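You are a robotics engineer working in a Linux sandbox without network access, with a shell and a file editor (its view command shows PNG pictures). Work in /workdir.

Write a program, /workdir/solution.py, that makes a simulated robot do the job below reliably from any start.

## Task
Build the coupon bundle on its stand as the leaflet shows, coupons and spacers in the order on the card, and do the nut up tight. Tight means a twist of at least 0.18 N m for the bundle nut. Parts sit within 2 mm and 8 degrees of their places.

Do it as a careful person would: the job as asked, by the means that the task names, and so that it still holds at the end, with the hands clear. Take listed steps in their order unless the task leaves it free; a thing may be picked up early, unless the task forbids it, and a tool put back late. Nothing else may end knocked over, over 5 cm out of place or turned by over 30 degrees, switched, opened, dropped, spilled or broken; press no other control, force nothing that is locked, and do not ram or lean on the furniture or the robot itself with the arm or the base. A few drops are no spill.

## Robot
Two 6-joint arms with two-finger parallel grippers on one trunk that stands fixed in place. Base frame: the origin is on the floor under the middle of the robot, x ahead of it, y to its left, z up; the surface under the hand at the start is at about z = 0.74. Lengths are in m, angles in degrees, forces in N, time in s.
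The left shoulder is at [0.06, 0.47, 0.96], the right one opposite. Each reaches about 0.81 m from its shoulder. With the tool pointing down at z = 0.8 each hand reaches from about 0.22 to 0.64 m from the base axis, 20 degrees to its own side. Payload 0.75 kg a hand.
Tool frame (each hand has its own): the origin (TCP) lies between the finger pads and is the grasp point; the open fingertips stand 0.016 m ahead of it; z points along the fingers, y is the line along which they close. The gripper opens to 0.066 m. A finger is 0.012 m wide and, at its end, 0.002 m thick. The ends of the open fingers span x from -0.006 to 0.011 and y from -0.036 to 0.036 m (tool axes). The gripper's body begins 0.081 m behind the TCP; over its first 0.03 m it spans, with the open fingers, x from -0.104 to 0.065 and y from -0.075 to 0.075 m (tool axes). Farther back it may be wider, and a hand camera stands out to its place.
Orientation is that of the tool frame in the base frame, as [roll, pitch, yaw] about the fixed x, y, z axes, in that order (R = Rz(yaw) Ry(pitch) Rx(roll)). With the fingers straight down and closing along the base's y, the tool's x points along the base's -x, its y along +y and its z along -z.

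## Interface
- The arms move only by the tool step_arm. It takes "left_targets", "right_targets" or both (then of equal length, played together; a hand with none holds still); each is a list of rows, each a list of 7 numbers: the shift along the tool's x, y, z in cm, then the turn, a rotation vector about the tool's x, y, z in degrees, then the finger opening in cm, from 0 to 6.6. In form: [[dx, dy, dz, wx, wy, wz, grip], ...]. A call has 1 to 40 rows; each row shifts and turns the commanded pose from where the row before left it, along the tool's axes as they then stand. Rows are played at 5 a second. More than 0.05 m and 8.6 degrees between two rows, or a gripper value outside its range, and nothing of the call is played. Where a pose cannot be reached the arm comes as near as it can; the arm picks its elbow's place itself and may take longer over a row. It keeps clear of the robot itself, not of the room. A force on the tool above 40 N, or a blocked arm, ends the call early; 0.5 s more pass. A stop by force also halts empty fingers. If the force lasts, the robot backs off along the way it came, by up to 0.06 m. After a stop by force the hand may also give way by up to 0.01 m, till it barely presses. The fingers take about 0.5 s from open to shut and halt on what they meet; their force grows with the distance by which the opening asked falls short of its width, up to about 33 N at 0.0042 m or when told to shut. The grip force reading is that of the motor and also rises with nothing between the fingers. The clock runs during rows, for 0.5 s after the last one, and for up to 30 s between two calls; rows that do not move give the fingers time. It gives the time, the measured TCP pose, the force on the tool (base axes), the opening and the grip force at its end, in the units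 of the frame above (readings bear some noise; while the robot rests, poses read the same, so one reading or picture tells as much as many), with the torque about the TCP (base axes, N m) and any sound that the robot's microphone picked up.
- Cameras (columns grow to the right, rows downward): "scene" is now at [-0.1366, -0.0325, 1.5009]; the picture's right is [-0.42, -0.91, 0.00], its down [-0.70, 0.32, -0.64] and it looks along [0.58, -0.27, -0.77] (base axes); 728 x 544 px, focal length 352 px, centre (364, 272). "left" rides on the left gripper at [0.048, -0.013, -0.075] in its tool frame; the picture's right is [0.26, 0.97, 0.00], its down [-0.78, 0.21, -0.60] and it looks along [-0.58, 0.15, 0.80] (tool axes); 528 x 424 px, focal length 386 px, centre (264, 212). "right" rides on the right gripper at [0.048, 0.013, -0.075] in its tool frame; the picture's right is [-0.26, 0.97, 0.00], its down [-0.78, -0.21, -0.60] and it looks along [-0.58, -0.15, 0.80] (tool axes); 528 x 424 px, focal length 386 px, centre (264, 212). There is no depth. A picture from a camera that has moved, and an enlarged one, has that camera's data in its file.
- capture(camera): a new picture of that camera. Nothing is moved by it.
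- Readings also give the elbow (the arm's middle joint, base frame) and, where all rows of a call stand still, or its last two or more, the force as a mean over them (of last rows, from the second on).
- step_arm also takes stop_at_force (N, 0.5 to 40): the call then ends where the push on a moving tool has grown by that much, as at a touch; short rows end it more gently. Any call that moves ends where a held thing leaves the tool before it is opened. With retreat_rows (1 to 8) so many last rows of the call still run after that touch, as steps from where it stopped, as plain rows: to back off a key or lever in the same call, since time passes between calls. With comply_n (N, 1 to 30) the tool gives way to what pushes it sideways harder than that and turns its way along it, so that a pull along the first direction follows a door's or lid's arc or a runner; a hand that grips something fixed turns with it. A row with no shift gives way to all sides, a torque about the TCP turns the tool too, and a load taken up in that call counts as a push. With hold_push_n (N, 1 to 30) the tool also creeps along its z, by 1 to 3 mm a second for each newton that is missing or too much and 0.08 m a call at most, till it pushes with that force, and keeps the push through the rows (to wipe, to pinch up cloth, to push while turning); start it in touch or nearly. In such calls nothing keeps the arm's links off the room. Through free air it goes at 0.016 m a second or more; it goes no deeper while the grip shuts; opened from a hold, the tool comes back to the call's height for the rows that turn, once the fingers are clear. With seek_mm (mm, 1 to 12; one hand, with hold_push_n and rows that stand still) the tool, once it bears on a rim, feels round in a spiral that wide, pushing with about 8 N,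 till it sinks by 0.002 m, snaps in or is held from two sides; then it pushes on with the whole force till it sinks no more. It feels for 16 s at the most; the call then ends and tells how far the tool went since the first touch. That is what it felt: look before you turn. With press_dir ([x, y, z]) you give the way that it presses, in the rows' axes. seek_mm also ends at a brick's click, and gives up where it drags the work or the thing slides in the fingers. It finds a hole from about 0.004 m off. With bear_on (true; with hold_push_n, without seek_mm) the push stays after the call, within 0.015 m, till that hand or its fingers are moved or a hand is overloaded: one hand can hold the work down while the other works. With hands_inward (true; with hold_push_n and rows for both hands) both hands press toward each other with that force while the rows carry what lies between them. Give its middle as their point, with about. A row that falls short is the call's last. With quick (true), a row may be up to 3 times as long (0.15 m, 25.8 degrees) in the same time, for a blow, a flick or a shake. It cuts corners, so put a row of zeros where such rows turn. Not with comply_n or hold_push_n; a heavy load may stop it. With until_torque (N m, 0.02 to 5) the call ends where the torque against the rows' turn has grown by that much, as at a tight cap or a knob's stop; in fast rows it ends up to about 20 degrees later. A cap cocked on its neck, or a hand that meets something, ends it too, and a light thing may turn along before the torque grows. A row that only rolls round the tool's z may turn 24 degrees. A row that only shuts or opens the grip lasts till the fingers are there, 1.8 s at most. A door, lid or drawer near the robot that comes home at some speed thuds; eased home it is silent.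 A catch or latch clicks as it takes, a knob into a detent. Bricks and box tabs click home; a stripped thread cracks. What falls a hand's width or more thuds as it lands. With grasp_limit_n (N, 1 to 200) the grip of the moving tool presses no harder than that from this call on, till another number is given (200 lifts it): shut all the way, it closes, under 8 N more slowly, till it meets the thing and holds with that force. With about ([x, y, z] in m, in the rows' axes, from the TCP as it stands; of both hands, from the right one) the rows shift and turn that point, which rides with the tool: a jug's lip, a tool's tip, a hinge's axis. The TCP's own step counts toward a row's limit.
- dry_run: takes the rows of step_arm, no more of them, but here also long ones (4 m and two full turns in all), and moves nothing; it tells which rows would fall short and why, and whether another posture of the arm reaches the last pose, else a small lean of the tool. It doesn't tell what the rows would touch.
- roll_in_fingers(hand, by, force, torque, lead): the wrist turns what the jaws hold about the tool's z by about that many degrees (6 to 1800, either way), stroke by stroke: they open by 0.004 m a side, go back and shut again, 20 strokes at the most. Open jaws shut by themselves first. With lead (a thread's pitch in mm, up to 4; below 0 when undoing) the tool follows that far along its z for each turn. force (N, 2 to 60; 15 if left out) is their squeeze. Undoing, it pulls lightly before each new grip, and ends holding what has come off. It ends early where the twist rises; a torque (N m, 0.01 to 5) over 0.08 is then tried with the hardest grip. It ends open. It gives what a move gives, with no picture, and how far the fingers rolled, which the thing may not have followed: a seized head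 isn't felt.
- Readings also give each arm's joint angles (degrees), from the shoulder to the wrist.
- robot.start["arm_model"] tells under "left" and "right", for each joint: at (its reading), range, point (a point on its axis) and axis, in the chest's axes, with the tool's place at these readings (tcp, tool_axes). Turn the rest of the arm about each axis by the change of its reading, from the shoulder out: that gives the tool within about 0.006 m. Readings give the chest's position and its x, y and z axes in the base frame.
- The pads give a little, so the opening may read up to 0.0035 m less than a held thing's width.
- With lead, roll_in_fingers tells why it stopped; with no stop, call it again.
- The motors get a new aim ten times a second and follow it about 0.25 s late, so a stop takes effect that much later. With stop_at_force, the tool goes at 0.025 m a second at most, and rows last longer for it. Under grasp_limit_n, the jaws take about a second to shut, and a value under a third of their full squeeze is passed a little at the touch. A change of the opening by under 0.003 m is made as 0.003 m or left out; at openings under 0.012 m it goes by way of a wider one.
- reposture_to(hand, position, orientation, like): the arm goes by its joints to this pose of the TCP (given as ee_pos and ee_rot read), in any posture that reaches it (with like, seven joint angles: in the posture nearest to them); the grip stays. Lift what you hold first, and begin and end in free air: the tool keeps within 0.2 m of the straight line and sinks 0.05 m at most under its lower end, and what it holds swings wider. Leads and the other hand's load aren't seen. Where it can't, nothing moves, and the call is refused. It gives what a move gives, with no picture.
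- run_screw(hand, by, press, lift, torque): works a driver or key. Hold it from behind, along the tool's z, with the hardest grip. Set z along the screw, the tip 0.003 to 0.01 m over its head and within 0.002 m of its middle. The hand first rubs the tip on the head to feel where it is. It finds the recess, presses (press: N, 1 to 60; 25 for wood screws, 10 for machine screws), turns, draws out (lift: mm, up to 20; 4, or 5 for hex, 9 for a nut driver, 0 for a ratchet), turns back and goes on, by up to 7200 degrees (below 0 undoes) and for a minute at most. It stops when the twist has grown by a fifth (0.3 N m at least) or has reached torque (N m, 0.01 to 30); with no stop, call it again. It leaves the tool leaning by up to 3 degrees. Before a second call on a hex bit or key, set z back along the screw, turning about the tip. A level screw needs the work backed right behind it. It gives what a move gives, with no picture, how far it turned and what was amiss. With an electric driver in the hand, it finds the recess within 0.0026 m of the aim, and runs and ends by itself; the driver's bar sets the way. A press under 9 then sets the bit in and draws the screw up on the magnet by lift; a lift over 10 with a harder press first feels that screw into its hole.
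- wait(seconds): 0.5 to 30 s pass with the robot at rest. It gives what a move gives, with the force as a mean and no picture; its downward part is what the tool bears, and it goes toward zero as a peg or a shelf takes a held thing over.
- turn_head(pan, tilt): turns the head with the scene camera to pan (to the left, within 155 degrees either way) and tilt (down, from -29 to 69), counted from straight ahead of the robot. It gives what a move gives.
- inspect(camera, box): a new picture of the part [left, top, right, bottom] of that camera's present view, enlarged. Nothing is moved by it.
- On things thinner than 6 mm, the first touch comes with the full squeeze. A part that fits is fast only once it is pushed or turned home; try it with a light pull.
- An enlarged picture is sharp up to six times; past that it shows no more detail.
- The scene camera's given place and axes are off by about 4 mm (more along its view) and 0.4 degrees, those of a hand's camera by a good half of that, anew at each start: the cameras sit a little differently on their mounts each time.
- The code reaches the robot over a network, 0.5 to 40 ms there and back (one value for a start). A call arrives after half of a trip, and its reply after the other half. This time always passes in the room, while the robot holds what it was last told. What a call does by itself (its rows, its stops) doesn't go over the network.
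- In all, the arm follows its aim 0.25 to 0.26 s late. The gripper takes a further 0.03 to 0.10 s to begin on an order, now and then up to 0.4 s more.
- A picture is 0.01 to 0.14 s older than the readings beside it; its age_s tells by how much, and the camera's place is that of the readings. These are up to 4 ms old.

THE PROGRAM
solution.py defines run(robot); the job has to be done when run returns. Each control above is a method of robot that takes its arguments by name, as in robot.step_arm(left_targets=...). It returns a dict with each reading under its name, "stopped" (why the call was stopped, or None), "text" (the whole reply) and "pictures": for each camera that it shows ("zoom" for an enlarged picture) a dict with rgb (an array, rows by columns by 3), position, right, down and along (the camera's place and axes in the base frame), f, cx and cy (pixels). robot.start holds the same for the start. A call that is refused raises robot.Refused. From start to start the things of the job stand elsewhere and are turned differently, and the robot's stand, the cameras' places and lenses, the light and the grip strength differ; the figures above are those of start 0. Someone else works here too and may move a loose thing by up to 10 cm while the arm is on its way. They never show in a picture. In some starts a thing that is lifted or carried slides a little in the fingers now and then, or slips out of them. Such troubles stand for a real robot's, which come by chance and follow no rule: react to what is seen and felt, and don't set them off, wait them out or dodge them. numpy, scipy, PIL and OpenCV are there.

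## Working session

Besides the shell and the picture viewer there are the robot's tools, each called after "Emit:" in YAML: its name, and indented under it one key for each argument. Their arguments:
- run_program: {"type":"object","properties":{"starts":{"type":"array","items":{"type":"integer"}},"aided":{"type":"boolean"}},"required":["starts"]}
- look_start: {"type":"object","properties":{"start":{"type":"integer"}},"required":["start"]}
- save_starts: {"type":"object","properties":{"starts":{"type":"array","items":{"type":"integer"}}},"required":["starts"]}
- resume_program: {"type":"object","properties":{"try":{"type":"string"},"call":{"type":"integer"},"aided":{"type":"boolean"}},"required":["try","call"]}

Start 0 reads:
time: 0.0
left_ee_pos: [0.2855, 0.0462, 1.0639]
left_ee_rot: [178.8, -0.7, 179.7]
left_contact_force: [-0.2, 0.2, -0.3]
left_moment: [0.0, -0.02, -0.01]
left_gripper_width: 0.0659
left_grasp_force: 0.1
left_joint angles: [61.9, 27.7, 0.0, 49.6, 0.1, 104.0, 61.6]
left_elbow: [0.1501, 0.3001, 1.198]
right_ee_pos: [0.3413, -0.2422, 1.0825]
right_ee_rot: [-179.2, -0.8, -179.9]
right_contact_force: [-0.3, 0.7, -0.1]
right_moment: [0.01, 0.03, -0.02]
right_gripper_width: 0.0659
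right_grasp_force: 0.0
right_joint angles: [39.1, 1.4, 0.0, 84.0, -0.1, 95.7, 38.9]
right_elbow: [0.1121, -0.428, 1.258]
chest position: [0.0001, 0.0, 0.9602]
chest axes: [[1.0, 0.0, 0.0], [0.0, 1.0, 0.0], [0.0, 0.0, 1.0]]
head pan, tilt: [-24.7, 50.2]
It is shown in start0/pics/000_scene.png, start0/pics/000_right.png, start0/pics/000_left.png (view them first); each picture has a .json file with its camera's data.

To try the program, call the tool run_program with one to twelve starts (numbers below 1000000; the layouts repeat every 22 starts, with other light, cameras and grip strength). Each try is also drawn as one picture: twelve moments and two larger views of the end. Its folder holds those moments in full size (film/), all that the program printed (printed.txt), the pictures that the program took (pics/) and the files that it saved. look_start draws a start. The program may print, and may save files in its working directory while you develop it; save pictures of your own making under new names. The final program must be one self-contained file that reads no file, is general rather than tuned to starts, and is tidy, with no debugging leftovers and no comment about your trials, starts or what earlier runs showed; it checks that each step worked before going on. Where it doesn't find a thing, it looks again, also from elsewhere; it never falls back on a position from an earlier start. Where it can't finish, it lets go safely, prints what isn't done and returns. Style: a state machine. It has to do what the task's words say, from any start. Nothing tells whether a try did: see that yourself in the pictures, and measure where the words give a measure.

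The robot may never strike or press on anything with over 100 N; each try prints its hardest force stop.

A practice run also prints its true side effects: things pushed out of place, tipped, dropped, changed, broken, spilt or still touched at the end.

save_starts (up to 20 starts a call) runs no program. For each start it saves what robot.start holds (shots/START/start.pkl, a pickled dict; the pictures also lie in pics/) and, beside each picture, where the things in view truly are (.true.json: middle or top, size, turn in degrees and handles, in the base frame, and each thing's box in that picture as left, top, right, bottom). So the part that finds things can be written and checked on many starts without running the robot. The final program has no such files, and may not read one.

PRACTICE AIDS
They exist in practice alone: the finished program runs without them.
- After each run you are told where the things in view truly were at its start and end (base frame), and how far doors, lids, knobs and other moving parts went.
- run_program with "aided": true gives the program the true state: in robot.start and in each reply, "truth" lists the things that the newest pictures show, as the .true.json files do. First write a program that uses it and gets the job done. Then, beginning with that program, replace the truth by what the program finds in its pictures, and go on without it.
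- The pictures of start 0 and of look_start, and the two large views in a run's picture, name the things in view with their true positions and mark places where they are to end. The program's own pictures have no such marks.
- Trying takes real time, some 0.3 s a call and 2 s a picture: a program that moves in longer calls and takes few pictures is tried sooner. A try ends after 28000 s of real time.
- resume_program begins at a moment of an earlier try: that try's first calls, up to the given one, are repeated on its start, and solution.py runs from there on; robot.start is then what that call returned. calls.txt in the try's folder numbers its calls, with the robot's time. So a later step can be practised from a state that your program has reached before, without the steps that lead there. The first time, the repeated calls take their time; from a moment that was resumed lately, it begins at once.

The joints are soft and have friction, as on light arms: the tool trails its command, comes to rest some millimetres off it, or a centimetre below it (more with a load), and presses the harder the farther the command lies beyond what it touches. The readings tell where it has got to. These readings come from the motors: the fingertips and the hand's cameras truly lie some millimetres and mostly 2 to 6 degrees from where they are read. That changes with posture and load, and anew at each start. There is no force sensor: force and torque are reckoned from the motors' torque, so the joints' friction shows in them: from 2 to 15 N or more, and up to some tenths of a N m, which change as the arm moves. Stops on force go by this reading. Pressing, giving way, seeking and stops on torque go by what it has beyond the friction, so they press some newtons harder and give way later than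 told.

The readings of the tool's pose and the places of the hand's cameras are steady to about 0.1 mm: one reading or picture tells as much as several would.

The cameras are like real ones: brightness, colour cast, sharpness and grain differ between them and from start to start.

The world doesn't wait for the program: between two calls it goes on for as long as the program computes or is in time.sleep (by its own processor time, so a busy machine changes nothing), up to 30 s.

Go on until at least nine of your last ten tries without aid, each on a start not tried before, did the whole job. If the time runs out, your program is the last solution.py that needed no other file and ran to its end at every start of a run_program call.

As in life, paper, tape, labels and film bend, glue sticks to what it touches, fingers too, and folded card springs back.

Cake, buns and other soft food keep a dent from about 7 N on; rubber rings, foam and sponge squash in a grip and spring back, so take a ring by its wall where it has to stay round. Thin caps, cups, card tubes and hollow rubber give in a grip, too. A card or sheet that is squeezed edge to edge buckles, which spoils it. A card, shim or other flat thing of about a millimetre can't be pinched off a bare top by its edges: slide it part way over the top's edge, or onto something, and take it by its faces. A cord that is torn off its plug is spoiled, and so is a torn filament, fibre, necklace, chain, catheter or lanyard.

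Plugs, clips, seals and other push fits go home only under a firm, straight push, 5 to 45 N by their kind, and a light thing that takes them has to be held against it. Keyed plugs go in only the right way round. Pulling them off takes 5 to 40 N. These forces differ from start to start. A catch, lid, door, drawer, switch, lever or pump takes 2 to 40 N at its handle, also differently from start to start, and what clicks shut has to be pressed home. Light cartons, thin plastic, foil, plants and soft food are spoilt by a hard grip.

```bash
cd /workdir; ls -laR . | head -50; for f in start0/pics/*.json; do echo $f; cat $f; echo; done; nproc; free -g; python3 -c "import numpy, scipy, cv2, PIL; print(numpy.__version__, scipy.__version__, cv2.__version__, PIL.__version__)"; python3 --version
```

```text
.:
total 16
drwxr-xr-x  4 agent agent 4096 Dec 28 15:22 .
drwxr-xr-x 22 root  root  4096 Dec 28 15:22 ..
drwxr-xr-x  2 agent agent 4096 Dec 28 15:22 pics
drwxr-xr-x  3 agent agent 4096 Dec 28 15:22 start0

./pics:
total 8
drwxr-xr-x 2 agent agent 4096 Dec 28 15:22 .
drwxr-xr-x 4 agent agent 4096 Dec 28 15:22 ..

./start0:
total 12
drwxr-xr-x 3 agent agent 4096 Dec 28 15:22 .
drwxr-xr-x 4 agent agent 4096 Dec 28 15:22 ..
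drwxr-xr-x 2 agent agent 4096 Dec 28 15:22 pics

./start0/pics:
total 1148
drwxr-xr-x 2 agent agent   4096 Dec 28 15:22 .
drwxr-xr-x 3 agent agent   4096 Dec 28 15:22 ..
-rw-r--r-- 1 agent agent    197 Jan  1  1970 000_left.json
-rw-r--r-- 1 agent agent 335424 Jan  1  1970 000_left.png
-rw-r--r-- 1 agent agent    199 Jan  1  1970 000_right.json
-rw-r--r-- 1 agent agent 339989 Jan  1  1970 000_right.png
-rw-r--r-- 1 agent agent    201 Jan  1  1970 000_scene.json
-rw-r--r-- 1 agent agent 471962 Jan  1  1970 000_scene.png
start0/pics/000_left.json
{"position": [0.2387, 0.0326, 1.1395], "right": [-0.2517, 0.9675, 0.0236], "down": [0.784, 0.1895, 0.5913], "along": [0.5675, 0.1673, -0.8062], "f": 385.9, "cx": 264.0, "cy": 212.0, "age_s": 0.023}
start0/pics/000_right.json
{"position": [0.294, -0.2282, 1.1575], "right": [0.253, 0.9674, -0.0157], "down": [0.7844, -0.1956, 0.5886], "along": [0.5662, -0.1613, -0.8083], "f": 385.9, "cx": 264.0, "cy": 212.0, "age_s": 0.052}
start0/pics/000_scene.json
{"position": [-0.1366, -0.0325, 1.5009], "right": [-0.4184, -0.9083, 0.0], "down": [-0.6982, 0.3217, -0.6396], "along": [0.5809, -0.2676, -0.7687], "f": 351.8, "cx": 364.0, "cy": 272.0, "age_s": 0.055}
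2
               total        used        free      shared  buff/cache   available
Mem:               3           0           3           0           0           3
Swap:              0           0           0
2.3.5 1.16.1 4.12.0 12.3.0
Python 3.13.15
```

View /workdir/start0/pics/000_scene.png

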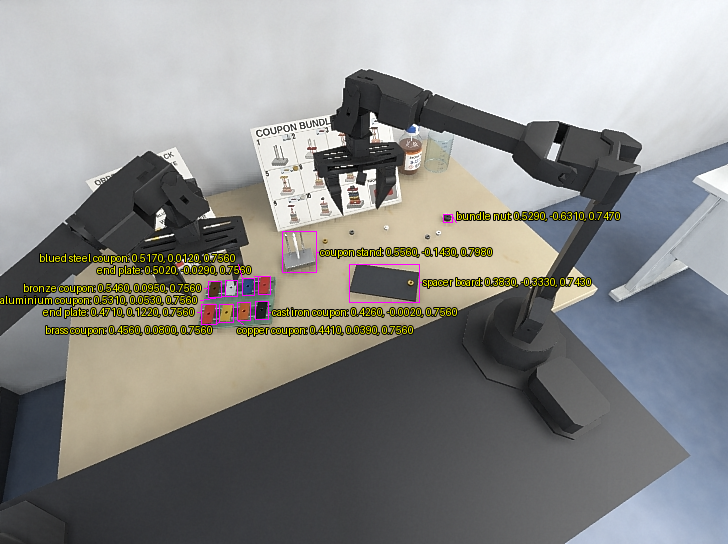

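View /workdir/start0/pics/000_right.png

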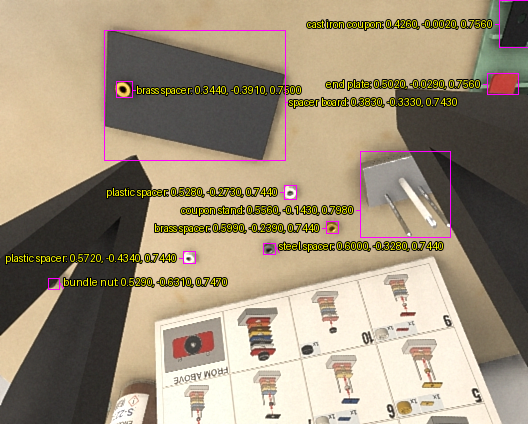

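View /workdir/start0/pics/000_left.png

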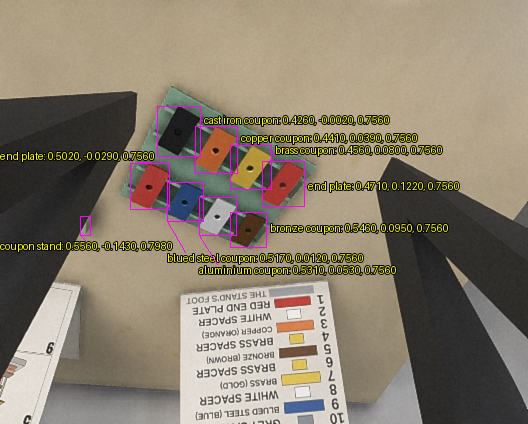

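Emit:
save_starts:
  starts: [0,1,2,3,4,5,6,7,8,9,10,11,12,13,14,15,16,17,18,19]

```text
shots/0: start.pkl, pics/000_scene.true.json, pics/000_right.true.json, pics/000_left.true.json
shots/1: start.pkl, pics/000_scene.true.json, pics/000_right.true.json, pics/000_left.true.json
shots/2: start.pkl, pics/000_scene.true.json, pics/000_right.true.json, pics/000_left.true.json
shots/3: start.pkl, pics/000_scene.true.json, pics/000_right.true.json, pics/000_left.true.json
shots/4: start.pkl, pics/000_scene.true.json, pics/000_right.true.json, pics/000_left.true.json
shots/5: start.pkl, pics/000_scene.true.json, pics/000_right.true.json, pics/000_left.true.json
shots/6: start.pkl, pics/000_scene.true.json, pics/000_right.true.json, pics/000_left.true.json
shots/7: start.pkl, pics/000_scene.true.json, pics/000_right.true.json, pics/000_left.true.json
shots/8: start.pkl, pics/000_scene.true.json, pics/000_right.true.json, pics/000_left.true.json
shots/9: start.pkl, pics/000_scene.true.json, pics/000_right.true.json, pics/000_left.true.json
shots/10: start.pkl, pics/000_scene.true.json, pics/000_right.true.json, pics/000_left.true.json
shots/11: start.pkl, pics/000_scene.true.json, pics/000_right.true.json, pics/000_left.true.json
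shots/12: start.pkl, pics/000_scene.true.json, pics/000_right.true.json, pics/000_left.true.json
shots/13: start.pkl, pics/000_scene.true.json, pics/000_right.true.json, pics/000_left.true.json
shots/14: start.pkl, pics/000_scene.true.json, pics/000_right.true.json, pics/000_left.true.json
shots/15: start.pkl, pics/000_scene.true.json, pics/000_right.true.json, pics/000_left.true.json
shots/16: start.pkl, pics/000_scene.true.json, pics/000_right.true.json, pics/000_left.true.json
shots/17: start.pkl, pics/000_scene.true.json, pics/000_right.true.json, pics/000_left.true.json
shots/18: start.pkl, pics/000_scene.true.json, pics/000_right.true.json, pics/000_left.true.json
shots/19: start.pkl, pics/000_scene.true.json, pics/000_right.true.json, pics/000_left.true.json
```

Emit:
look_start:
  start: 1

```text
time: 0.0
left_ee_pos: [0.3452, 0.0738, 0.9796]
left_ee_rot: [178.9, -0.8, 179.8]
left_contact_force: [-0.3, 0.1, 0.1]
left_moment: [-0.01, 0.02, 0.0]
left_gripper_width: 0.066
left_grasp_force: 0.1
left_joint angles: [54.2, 28.0, 0.0, 65.4, 0.0, 88.0, 53.9]
left_elbow: [0.1731, 0.3129, 1.1971]
right_ee_pos: [0.388, -0.2195, 1.0065]
right_ee_rot: [-179.2, -1.0, -179.7]
right_contact_force: [1.0, 0.1, 0.1]
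right_moment: [0.0, 0.02, 0.02]
right_gripper_width: 0.066
right_grasp_force: 0.2
right_joint angles: [37.4, 11.7, 0.0, 85.0, 0.0, 84.5, 37.1]
right_elbow: [0.1551, -0.398, 1.242]
chest position: [0.0001, -0.0, 0.9599]
chest axes: [[1.0, 0.0, 0.0], [0.0, 1.0, 0.0], [0.0, 0.0, 1.0]]
head pan, tilt: [3.3, 50.8]
pictures: runs/002_start1/pics/000_scene.png, runs/002_start1/pics/000_right.png, runs/002_start1/pics/000_left.png
```

```bash
cd /workdir; ls -R shots/0 runs; cat shots/0/pics/000_scene.true.json; echo; python3 -c "
import pickle
d=pickle.load(open('shots/0/start.pkl','rb'))
for k,v in d.items():
    if k=='pictures':
        for c,p in v.items(): print(c,{kk:(vv.shape if kk=='rgb' else vv) for kk,vv in p.items()})
    else: print(k,':',v)
"
```

```text
runs:
002_start1

runs/002_start1:
pics

runs/002_start1/pics:
000_left.json
000_left.png
000_right.json
000_right.png
000_scene.json
000_scene.png

shots/0:
pics
start.pkl

shots/0/pics:
000_left.json
000_left.png
000_left.true.json
000_right.json
000_right.png
000_right.true.json
000_scene.json
000_scene.png
000_scene.true.json
{"time_s": 0.0, "things": [{"name": "coupon stand", "centre": [0.556, -0.143, 0.798], "size": [0.084, 0.056, 0.116], "yaw": -96.0, "tilt": 0, "foot_top_z": [0.74, 0.856], "box": [282, 231, 316, 272]}, {"name": "end plate", "centre": [0.502, -0.029, 0.756], "size": [0.058, 0.025, 0.004], "yaw": -21.0, "tilt": 0, "foot_top_z": [0.754, 0.758], "box": [258, 276, 270, 294]}, {"name": "plastic spacer", "centre": [0.528, -0.273, 0.744], "size": [0.015, 0.015, 0.008], "yaw": 36.0, "tilt": 0, "foot_top_z": [0.74, 0.748]}, {"name": "copper coupon", "centre": [0.441, 0.039, 0.756], "size": [0.051, 0.025, 0.003], "yaw": -20.0, "tilt": 0, "foot_top_z": [0.754, 0.757], "box": [237, 302, 250, 320]}, {"name":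 "brass spacer", "centre": [0.599, -0.239, 0.744], "size": [0.015, 0.015, 0.008], "yaw": -172.0, "tilt": 0, "foot_top_z": [0.74, 0.748]}, {"name": "bronze coupon", "centre": [0.546, 0.095, 0.756], "size": [0.051, 0.025, 0.003], "yaw": -18.0, "tilt": 0, "foot_top_z": [0.754, 0.757], "box": [208, 281, 221, 297]}, {"name": "brass spacer", "centre": [0.344, -0.391, 0.75], "size": [0.015, 0.015, 0.008], "yaw": -78.0, "tilt": 0, "foot_top_z": [0.746, 0.754]}, {"name": "brass coupon", "centre": [0.456, 0.08, 0.756], "size": [0.051, 0.025, 0.003], "yaw": -21.0, "tilt": 0, "foot_top_z": [0.754, 0.757], "box": [219, 304, 233, 322]}, {"name": "blued steel coupon", "centre": [0.517, 0.012, 0.756], "size": [0.051, 0.025, 0.003], "yaw": -19.0, "tilt": 0, "foot_top_z": [0.754, 0.757], "box": [242, 278, 254, 295]}, {"name": "cast iron coupon", "centre": [0.426, -0.002, 0.756], "size": [0.051, 0.025, 0.003], "yaw": -22.0, "tilt": 0, "foot_top_z": [0.754, 0.757], "box": [255, 301, 268, 319]}, {"name": "steel spacer", "centre": [0.6, -0.328, 0.744], "size": [0.015, 0.015, 0.008], "yaw": -131.0, "tilt": 0, "foot_top_z": [0.74, 0.748]}, {"name": "aluminium coupon", "centre": [0.531, 0.053, 0.756], "size": [0.051, 0.025, 0.003], "yaw": -20.0, "tilt": 0, "foot_top_z": [0.754, 0.757], "box": [225, 280, 237, 296]}, {"name": "plastic spacer", "centre": [0.572, -0.434, 0.744], "size": [0.015, 0.015, 0.008], "yaw": 132.0, "tilt": 0, "foot_top_z": [0.74, 0.748]}, {"name": "end plate", "centre": [0.471, 0.122, 0.756], "size": [0.058, 0.025, 0.004], "yaw": -19.0, "tilt": 0, "foot_top_z": [0.754, 0.758], "box": [201, 304, 216, 324]}, {"name": "bundle nut", "centre": [0.529, -0.631, 0.747], "size": [0.026, 0.026, 0.014], "yaw": -117.0, "tilt": 0, "foot_top_z": [0.74, 0.754], "box": [443, 214, 452, 222]},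 {"name": "spacer board", "centre": [0.383, -0.333, 0.743], "size": [0.18, 0.1, 0.006], "yaw": -125.0, "tilt": 0, "foot_top_z": [0.74, 0.746], "box": [349, 264, 419, 302]}]}
stopped : None
text : time: 0.0
left_ee_pos: [0.2855, 0.0462, 1.0639]
left_ee_rot: [178.8, -0.7, 179.7]
left_contact_force: [-0.2, 0.2, -0.3]
left_moment: [0.0, -0.02, -0.01]
left_gripper_width: 0.0659
left_grasp_force: 0.1
left_joint angles: [61.9, 27.7, 0.0, 49.6, 0.1, 104.0, 61.6]
left_elbow: [0.1501, 0.3001, 1.198]
right_ee_pos: [0.3413, -0.2422, 1.0825]
right_ee_rot: [-179.2, -0.8, -179.9]
right_contact_force: [-0.3, 0.7, -0.1]
right_moment: [0.01, 0.03, -0.02]
right_gripper_width: 0.0659
right_grasp_force: 0.0
right_joint angles: [39.1, 1.4, 0.0, 84.0, -0.1, 95.7, 38.9]
right_elbow: [0.1121, -0.428, 1.258]
chest position: [0.0001, 0.0, 0.9602]
chest axes: [[1.0, 0.0, 0.0], [0.0, 1.0, 0.0], [0.0, 0.0, 1.0]]
head pan, tilt: [-24.7, 50.2]
time : 0.0
left_ee_pos : [0.2855, 0.0462, 1.0639]
left_ee_rot : [178.8, -0.7, 179.7]
left_contact_force : [-0.2, 0.2, -0.3]
left_moment : [0.0, -0.02, -0.01]
left_gripper_width : 0.0659
left_grasp_force : 0.1
left_joint angles : [61.9, 27.7, 0.0, 49.6, 0.1, 104.0, 61.6]
left_elbow : [0.1501, 0.3001, 1.198]
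right_ee_pos : [0.3413, -0.2422, 1.0825]
right_ee_rot : [-179.2, -0.8, -179.9]
right_contact_force : [-0.3, 0.7, -0.1]
right_moment : [0.01, 0.03, -0.02]
right_gripper_width : 0.0659
right_grasp_force : 0.0
right_joint angles : [39.1, 1.4, 0.0, 84.0, -0.1, 95.7, 38.9]
right_elbow : [0.1121, -0.428, 1.258]
chest position : [0.0001, 0.0, 0.9602]
chest axes : [[1.0, 0.0, 0.0], [0.0, 1.0, 0.0], [0.0, 0.0, 1.0]]
head pan, tilt : [-24.7, 50.2]
scene {'position': array([-0.1366, -0.0325,  1.5009]), 'right': array([-0.4184, -0.9083,  0.    ]), 'down': array([-0.6982,  0.3217, -0.6396]), 'along': array([ 0.5809, -0.2676, -0.7687]), 'f': 351.8, 'cx': 364.0, 'cy': 272.0, 'age_s': 0.055, 'rgb': (544, 728, 3)}
right {'position': array([ 0.294 , -0.2282,  1.1575]), 'right': array([ 0.253 ,  0.9674, -0.0157]), 'down': array([ 0.7844, -0.1956,  0.5886]), 'along': array([ 0.5662, -0.1613, -0.8083]), 'f': 385.9, 'cx': 264.0, 'cy': 212.0, 'age_s': 0.052, 'rgb': (424, 528, 3)}
left {'position': array([0.2387, 0.0326, 1.1395]), 'right': array([-0.2517,  0.9675,  0.0236]), 'down': array([0.784 , 0.1895, 0.5913]), 'along': array([ 0.5675,  0.1673, -0.8062]), 'f': 385.9, 'cx': 264.0, 'cy': 212.0, 'age_s': 0.023, 'rgb': (424, 528, 3)}
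arm_model : {'left': {'at': [61.94, 27.68, 0.0, 49.65, 0.13, 104.05, 61.63], 'range': [[-175.0, 175.0], [-104.0, 70.0], [0.0, 0.0], [2.0, 178.0], [-175.0, 175.0], [-105.0, 126.0], [-175.0, 175.0]], 'point': [[0.06, 0.47, -0.0481], [0.06, 0.47, 0.0], [0.06, 0.47, 0.0], [0.1504, 0.3005, 0.238], [0.2421, 0.1283, 0.2819], [0.288, 0.0422, 0.3038], [0.2866, 0.0443, 0.1991]], 'axis': [[0.0, 0.0, -1.0], [0.8825, 0.4703, 0.0], [0.0, 0.0, 0.0], [0.8825, 0.4703, 0.0], [-0.4589, 0.861, -0.2193], [0.8827, 0.4699, -0.0022], [0.0132, -0.0202, 0.9997]], 'slides': [False, False, False, False, False, False, False], 'tcp': [0.2855, 0.0462, 0.1041], 'tool_axes': [[-0.9999, 0.0051, 0.0125], [0.0054, 0.9998, 0.0202], [-0.0124, 0.0202, -0.9997]]}, 'right': {'at': [39.07, 1.42, 0.0, 84.04, -0.09, 95.7, 38.88], 'range': [[-175.0, 175.0], [-104.0, 70.0], [0.0, 0.0], [2.0, 178.0], [-175.0, 175.0], [-105.0, 126.0], [-175.0, 175.0]], 'point': [[0.06, -0.47, -0.048], [0.06, -0.47, 0.0], [0.06, -0.47, 0.0], [0.112, -0.4278, 0.2984], [0.2668, -0.3021, 0.3143], [0.3442, -0.2393, 0.3222], [0.3426, -0.2408, 0.2175]], 'axis': [[0.0, 0.0, 1.0], [-0.6303, 0.7764, 0.0], [0.0, 0.0, 0.0], [-0.6303, 0.7764, 0.0], [0.774, 0.6283, 0.0792], [-0.6302, 0.7765, -0.0015], [-0.0148, -0.0139, -0.9998]], 'slides': [False, False, False, False, False, False, False], 'tcp': [0.3413, -0.2421, 0.1225], 'tool_axes': [[-0.9999, -0.0023, 0.014], [-0.0025, 0.9999, -0.0139], [-0.014, -0.0139, -0.9998]]}}
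```

View /workdir/runs/002_start1/pics/000_scene.png

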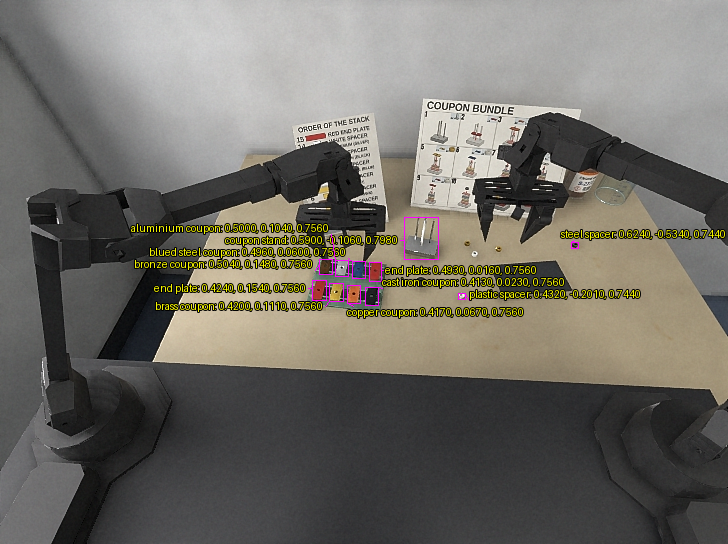

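```bash
cd /workdir; mkdir -p tools view; cat > tools/tab.py <<'E'
import json,sys,glob
for s in range(22):
    try:
        things={}
        for c in ['scene','left','right']:
            d=json.load(open(f'shots/{s}/pics/000_{c}.true.json'))
            for t in d['things']:
                things[(t['name'],tuple(t['centre']))]=t
    except Exception as e: continue
    print('--',s)
    for k,t in sorted(things.items()):
        print('  ',t['name'],t['centre'],t['size'],t['yaw'],t['tilt'],t['foot_top_z'], {kk:v for kk,v in t.items() if kk not in('name','centre','size','yaw','tilt','foot_top_z','box')} or '')
E
python3 tools/tab.py | head -130
```

```text
-- 0
   aluminium coupon [0.531, 0.053, 0.756] [0.051, 0.025, 0.003] -20.0 0 [0.754, 0.757] 
   blued steel coupon [0.517, 0.012, 0.756] [0.051, 0.025, 0.003] -19.0 0 [0.754, 0.757] 
   brass coupon [0.456, 0.08, 0.756] [0.051, 0.025, 0.003] -21.0 0 [0.754, 0.757] 
   brass spacer [0.344, -0.391, 0.75] [0.015, 0.015, 0.008] -78.0 0 [0.746, 0.754] 
   brass spacer [0.599, -0.239, 0.744] [0.015, 0.015, 0.008] -172.0 0 [0.74, 0.748] 
   bronze coupon [0.546, 0.095, 0.756] [0.051, 0.025, 0.003] -18.0 0 [0.754, 0.757] 
   bundle nut [0.529, -0.631, 0.747] [0.026, 0.026, 0.014] -117.0 0 [0.74, 0.754] 
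   cast iron coupon [0.426, -0.002, 0.756] [0.051, 0.025, 0.003] -22.0 0 [0.754, 0.757] 
   copper coupon [0.441, 0.039, 0.756] [0.051, 0.025, 0.003] -20.0 0 [0.754, 0.757] 
   coupon stand [0.556, -0.143, 0.798] [0.084, 0.056, 0.116] -96.0 0 [0.74, 0.856] 
   end plate [0.471, 0.122, 0.756] [0.058, 0.025, 0.004] -19.0 0 [0.754, 0.758] 
   end plate [0.502, -0.029, 0.756] [0.058, 0.025, 0.004] -21.0 0 [0.754, 0.758] 
   plastic spacer [0.528, -0.273, 0.744] [0.015, 0.015, 0.008] 36.0 0 [0.74, 0.748] 
   plastic spacer [0.572, -0.434, 0.744] [0.015, 0.015, 0.008] 132.0 0 [0.74, 0.748] 
   spacer board [0.383, -0.333, 0.743] [0.18, 0.1, 0.006] -125.0 0 [0.74, 0.746] 
   steel spacer [0.6, -0.328, 0.744] [0.015, 0.015, 0.008] -131.0 0 [0.74, 0.748] 
-- 1
   aluminium coupon [0.5, 0.104, 0.756] [0.051, 0.025, 0.003] -5.0 0 [0.754, 0.757] 
   blued steel coupon [0.496, 0.06, 0.756] [0.051, 0.025, 0.003] -4.0 0 [0.754, 0.757] 
   brass coupon [0.42, 0.111, 0.756] [0.051, 0.025, 0.003] -6.0 0 [0.754, 0.757] 
   brass spacer [0.598, -0.32, 0.744] [0.015, 0.015, 0.008] -115.0 0 [0.74, 0.748] 
   brass spacer [0.616, -0.237, 0.744] [0.015, 0.015, 0.008] 175.0 0 [0.74, 0.748] 
   bronze coupon [0.504, 0.148, 0.756] [0.051, 0.025, 0.003] -3.0 0 [0.754, 0.757] 
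   cast iron coupon [0.413, 0.023, 0.756] [0.051, 0.025, 0.003] -7.0 0 [0.754, 0.757] 
   copper coupon [0.417, 0.067, 0.756] [0.051, 0.025, 0.003] -5.0 0 [0.754, 0.757] 
   coupon stand [0.59, -0.106, 0.798] [0.084, 0.056, 0.116] -104.0 0 [0.74, 0.856] 
   end plate [0.424, 0.154, 0.756] [0.058, 0.025, 0.004] -4.0 0 [0.754, 0.758] 
   end plate [0.493, 0.016, 0.756] [0.058, 0.025, 0.004] -6.0 0 [0.754, 0.758] 
   plastic spacer [0.432, -0.201, 0.744] [0.015, 0.015, 0.008] -50.0 0 [0.74, 0.748] 
   plastic spacer [0.577, -0.252, 0.744] [0.015, 0.015, 0.008] 101.0 0 [0.74, 0.748] 
   plastic spacer [0.681, -0.29, 0.744] [0.015, 0.015, 0.008] 143.0 0 [0.74, 0.748] 
   steel spacer [0.437, -0.302, 0.747] [0.015, 0.015, 0.008] 125.0 40 [0.738, 0.757] 
   steel spacer [0.624, -0.534, 0.744] [0.015, 0.015, 0.008] -24.0 0 [0.74, 0.748] 
-- 2
   aluminium coupon [0.533, 0.019, 0.756] [0.051, 0.025, 0.003] -6.0 0 [0.754, 0.757] 
   blued steel coupon [0.529, -0.024, 0.756] [0.051, 0.025, 0.003] -5.0 0 [0.754, 0.757] 
   brass coupon [0.454, 0.028, 0.756] [0.051, 0.025, 0.003] -7.0 0 [0.754, 0.757] 
   brass spacer [0.422, -0.573, 0.744] [0.015, 0.015, 0.008] -75.0 0 [0.74, 0.748] 
   brass spacer [0.523, -0.241, 0.744] [0.015, 0.015, 0.008] 106.0 0 [0.74, 0.748] 
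   bronze coupon [0.538, 0.063, 0.756] [0.051, 0.025, 0.003] -4.0 0 [0.754, 0.757] 
   cast iron coupon [0.445, -0.06, 0.756] [0.051, 0.025, 0.003] -8.0 0 [0.754, 0.757] 
   copper coupon [0.449, -0.016, 0.756] [0.051, 0.025, 0.003] -6.0 0 [0.754, 0.757] 
   coupon stand [0.382, -0.23, 0.798] [0.084, 0.056, 0.116] 69.0 0 [0.74, 0.856] 
   end plate [0.458, 0.071, 0.756] [0.058, 0.025, 0.004] -5.0 0 [0.754, 0.758] 
   end plate [0.524, -0.068, 0.756] [0.058, 0.025, 0.004] -7.0 0 [0.754, 0.758] 
   plastic spacer [0.375, -0.449, 0.744] [0.015, 0.015, 0.008] -98.0 0 [0.74, 0.748] 
   plastic spacer [0.469, -0.251, 0.744] [0.015, 0.015, 0.008] -111.0 0 [0.74, 0.748] 
   plastic spacer [0.507, -0.569, 0.744] [0.015, 0.015, 0.008] 32.0 0 [0.74, 0.748] 
   steel spacer [0.597, -0.201, 0.744] [0.015, 0.015, 0.008] -115.0 0 [0.74, 0.748] 
   steel spacer [0.681, -0.208, 0.744] [0.015, 0.015, 0.008] 69.0 0 [0.74, 0.748] 
-- 3
   aluminium coupon [0.578, 0.374, 0.756] [0.051, 0.025, 0.003] 37.0 0 [0.754, 0.757] 
   blued steel coupon [0.605, 0.339, 0.756] [0.051, 0.025, 0.003] 38.0 0 [0.754, 0.757] 
   brass coupon [0.514, 0.326, 0.756] [0.051, 0.025, 0.003] 36.0 0 [0.754, 0.757] 
   brass spacer [0.602, 0.056, 0.744] [0.015, 0.015, 0.008] 90.0 0 [0.74, 0.748] 
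   bronze coupon [0.552, 0.409, 0.756] [0.051, 0.025, 0.003] 39.0 0 [0.754, 0.757] 
   bundle nut [0.625, -0.247, 0.747] [0.026, 0.026, 0.014] -94.0 0 [0.74, 0.754] 
   cast iron coupon [0.567, 0.256, 0.756] [0.051, 0.025, 0.003] 35.0 0 [0.754, 0.757] 
   copper coupon [0.541, 0.291, 0.756] [0.051, 0.025, 0.003] 37.0 0 [0.754, 0.757] 
   coupon stand [0.443, 0.073, 0.798] [0.084, 0.056, 0.116] -33.0 0 [0.74, 0.856] 
   end plate [0.488, 0.361, 0.756] [0.058, 0.025, 0.004] 38.0 0 [0.754, 0.758] 
   end plate [0.631, 0.304, 0.756] [0.058, 0.025, 0.004] 36.0 0 [0.754, 0.758] 
   plastic spacer [0.399, -0.042, 0.744] [0.015, 0.015, 0.008] -50.0 0 [0.74, 0.748] 
   plastic spacer [0.427, -0.103, 0.744] [0.015, 0.015, 0.008] 95.0 0 [0.74, 0.748] 
   ribbed board [0.559, 0.333, 0.747] [0.184, 0.152, 0.014] -53.0 0 [0.74, 0.754] 
   spacer board [0.56, -0.1, 0.743] [0.18, 0.1, 0.006] -90.0 0 [0.74, 0.746] 
   steel spacer [0.47, -0.129, 0.744] [0.015, 0.015, 0.008] -167.0 0 [0.74, 0.748] 
-- 4
   aluminium coupon [0.586, 0.257, 0.756] [0.051, 0.025, 0.003] 6.0 0 [0.754, 0.757] 
   blued steel coupon [0.591, 0.213, 0.756] [0.051, 0.025, 0.003] 7.0 0 [0.754, 0.757] 
   brass coupon [0.507, 0.249, 0.756] [0.051, 0.025, 0.003] 5.0 0 [0.754, 0.757] 
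   brass spacer [0.474, -0.092, 0.744] [0.015, 0.015, 0.008] 41.0 0 [0.74, 0.748] 
   brass spacer [0.543, -0.257, 0.744] [0.015, 0.015, 0.008] 21.0 0 [0.74, 0.748] 
   bronze coupon [0.582, 0.301, 0.756] [0.051, 0.025, 0.003] 8.0 0 [0.754, 0.757] 
   bundle nut [0.345, -0.349, 0.747] [0.026, 0.026, 0.014] 127.0 0 [0.74, 0.754] 
   cast iron coupon [0.515, 0.162, 0.756] [0.051, 0.025, 0.003] 4.0 0 [0.754, 0.757] 
   copper coupon [0.511, 0.205, 0.756] [0.051, 0.025, 0.003] 6.0 0 [0.754, 0.757] 
   coupon stand [0.576, 0.043, 0.798] [0.084, 0.056, 0.116] 44.0 0 [0.74, 0.856] 
   end plate [0.502, 0.293, 0.756] [0.058, 0.025, 0.004] 7.0 0 [0.754, 0.758] 
   end plate [0.595, 0.17, 0.756] [0.058, 0.025, 0.004] 5.0 0 [0.754, 0.758] 
   plastic spacer [0.481, 0.083, 0.744] [0.015, 0.015, 0.008] 24.0 0 [0.74, 0.748] 
   plastic spacer [0.57, -0.311, 0.744] [0.015, 0.015, 0.008] 113.0 0 [0.74, 0.748] 
   steel spacer [0.482, -0.222, 0.744] [0.015, 0.015, 0.008] -106.0 0 [0.74, 0.748] 
   steel spacer [0.6, -0.115, 0.75] [0.015, 0.015, 0.008] 15.0 0 [0.746, 0.754] 
-- 5
   aluminium coupon [0.516, 0.319, 0.756] [0.051, 0.025, 0.003] 6.0 0 [0.754, 0.757] 
   blued steel coupon [0.52, 0.275, 0.756] [0.051, 0.025, 0.003] 7.0 0 [0.754, 0.757] 
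   brass coupon [0.436, 0.31, 0.756] [0.051, 0.025, 0.003] 5.0 0 [0.754, 0.757] 
   brass spacer [0.493, 0.112, 0.744] [0.015, 0.015, 0.008] 68.0 0 [0.74, 0.748] 
   bronze coupon [0.511, 0.362, 0.756] [0.051, 0.025, 0.003] 8.0 0 [0.754, 0.757] 
   bundle nut [0.629, -0.233, 0.747] [0.026, 0.026, 0.014] 170.0 0 [0.74, 0.754] 
   cast iron coupon [0.445, 0.223, 0.756] [0.051, 0.025, 0.003] 4.0 0 [0.754, 0.757] 
   copper coupon [0.441, 0.266, 0.756] [0.051, 0.025, 0.003] 6.0 0 [0.754, 0.757] 
   coupon stand [0.33, 0.11, 0.798] [0.084, 0.056, 0.116] 3.0 0 [0.74, 0.856] 
   end plate [0.431, 0.354, 0.756] [0.058, 0.025, 0.004] 7.0 0 [0.754, 0.758] 
   end plate [0.525, 0.231, 0.756] [0.058, 0.025, 0.004] 5.0 0 [0.754, 0.758] 
   plastic spacer [0.556, -0.22, 0.744] [0.015, 0.015, 0.008] 20.0 0 [0.74, 0.748] 
   plastic spacer [0.627, -0.04, 0.744] [0.015, 0.015, 0.008] -176.0 0 [0.74, 0.748] 
   ribbed board [0.478, 0.292, 0.747] [0.184, 0.152, 0.014] -84.0 0 [0.74, 0.754] 
   steel spacer [0.435, -0.285, 0.744] [0.015, 0.015, 0.008] -52.0 0 [0.74, 0.748] 
   steel spacer [0.523, -0.335, 0.744] [0.015, 0.015, 0.008] -32.0 0 [0.74, 0.748] 
-- 6
   aluminium coupon [0.471, 0.071, 0.756] [0.051, 0.025, 0.003] 9.0 0 [0.754, 0.757] 
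   blued steel coupon [0.478, 0.027, 0.756] [0.051, 0.025, 0.003] 10.0 0 [0.754, 0.757] 
   brass coupon [0.392, 0.058, 0.756] [0.051, 0.025, 0.003] 8.0 0 [0.754, 0.757] 
   brass spacer [0.486, -0.283, 0.744] [0.015, 0.015, 0.008] 170.0 0 [0.74, 0.748] 
   brass spacer [0.551, -0.359, 0.75] [0.015, 0.015, 0.008] -124.0 0 [0.746, 0.754] 
   bronze coupon [0.464, 0.114, 0.756] [0.051, 0.025, 0.003] 11.0 0 [0.754, 0.757] 
   bundle nut [0.418, -0.422, 0.747] [0.026, 0.026, 0.014] 116.0 0 [0.74, 0.754] 
   cast iron coupon [0.406, -0.029, 0.756] [0.051, 0.025, 0.003] 7.0 0 [0.754, 0.757] 
   copper coupon [0.399, 0.014, 0.756] [0.051, 0.025, 0.003] 9.0 0 [0.754, 0.757] 
   coupon stand [0.527, -0.188, 0.798] [0.084, 0.056, 0.116] 1.0 0 [0.74, 0.856] 
   end plate [0.385, 0.101, 0.756] [0.058, 0.025, 0.004] 10.0 0 [0.754, 0.758] 
   end plate [0.485, -0.016, 0.756] [0.058, 0.025, 0.004] 8.0 0 [0.754, 0.758] 
   plastic spacer [0.599, -0.372, 0.744] [0.015, 0.015, 0.008] -60.0 0 [0.74, 0.748] 
   spacer board [0.51, -0.4, 0.743] [0.18, 0.1, 0.006] -90.0 0 [0.74, 0.746] 
   steel spacer [0.316, -0.415, 0.744] [0.015, 0.015, 0.008] 102.0 0 [0.74, 0.748] 
   steel spacer [0.579, -0.287, 0.744] [0.015, 0.015, 0.008] -178.0 0 [0.74, 0.748] 
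-- 7
   aluminium coupon [0.6, 0.329, 0.756] [0.051, 0.025, 0.003] 11.0 0 [0.754, 0.757] 
   blued steel coupon [0.608, 0.286, 0.756] [0.051, 0.025, 0.003] 12.0 0 [0.754, 0.757] 
   brass coupon [0.521, 0.314, 0.756] [0.051, 0.025, 0.003] 10.0 0 [0.754, 0.757] 
   brass spacer [0.435, -0.091, 0.744] [0.015, 0.015, 0.008] -150.0 0 [0.74, 0.748] 
   brass spacer [0.458, 0.148, 0.744] [0.015, 0.015, 0.008] 63.0 0 [0.74, 0.748] 
   bronze coupon [0.592, 0.372, 0.756] [0.051, 0.025, 0.003] 13.0 0 [0.754, 0.757] 
   bundle nut [0.397, -0.232, 0.747] [0.026, 0.026, 0.014] -70.0 0 [0.74, 0.754] 
   cast iron coupon [0.538, 0.227, 0.756] [0.051, 0.025, 0.003] 9.0 0 [0.754, 0.757] 
   copper coupon [0.53, 0.271, 0.756] [0.051, 0.025, 0.003] 11.0 0 [0.754, 0.757] 
   coupon stand [0.335, 0.129, 0.798] [0.084, 0.056, 0.116] -30.0 0 [0.74, 0.856] Traceback (most recent call last):
  File "/workdir/tools/tab.py", line 12, in <module>
    print('  ',t['name'],t['centre'],t['size'],t['yaw'],t['tilt'],t['foot_top_z'], {kk:v for kk,v in t.items() if kk not in('name','centre','size','yaw','tilt','foot_top_z','box')} or '')
    ~~~~~^^^^^^^^^^^^^^^^^^^^^^^^^^^^^^^^^^^^^^^^^^^^^^^^^^^^^^^^^^^^^^^^^^^^^^^^^^^^^^^^^^^^^^^^^^^^^^^^^^^^^^^^^^^^^^^^^^^^^^^^^^^^^^^^^^^^^^^^^^^^^^^^^^^^^^^^^^^^^^^^^^^^^^^^^^^^^^^^^^
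BrokenPipeError: [Errno 32] Broken pipe
```

Emit:
save_starts:
  starts: [20,21,22,23]

```text
shots/20: start.pkl, pics/000_scene.true.json, pics/000_right.true.json, pics/000_left.true.json
shots/21: start.pkl, pics/000_scene.true.json, pics/000_right.true.json, pics/000_left.true.json
shots/22: start.pkl, pics/000_scene.true.json, pics/000_right.true.json, pics/000_left.true.json
shots/23: start.pkl, pics/000_scene.true.json, pics/000_right.true.json, pics/000_left.true.json
```

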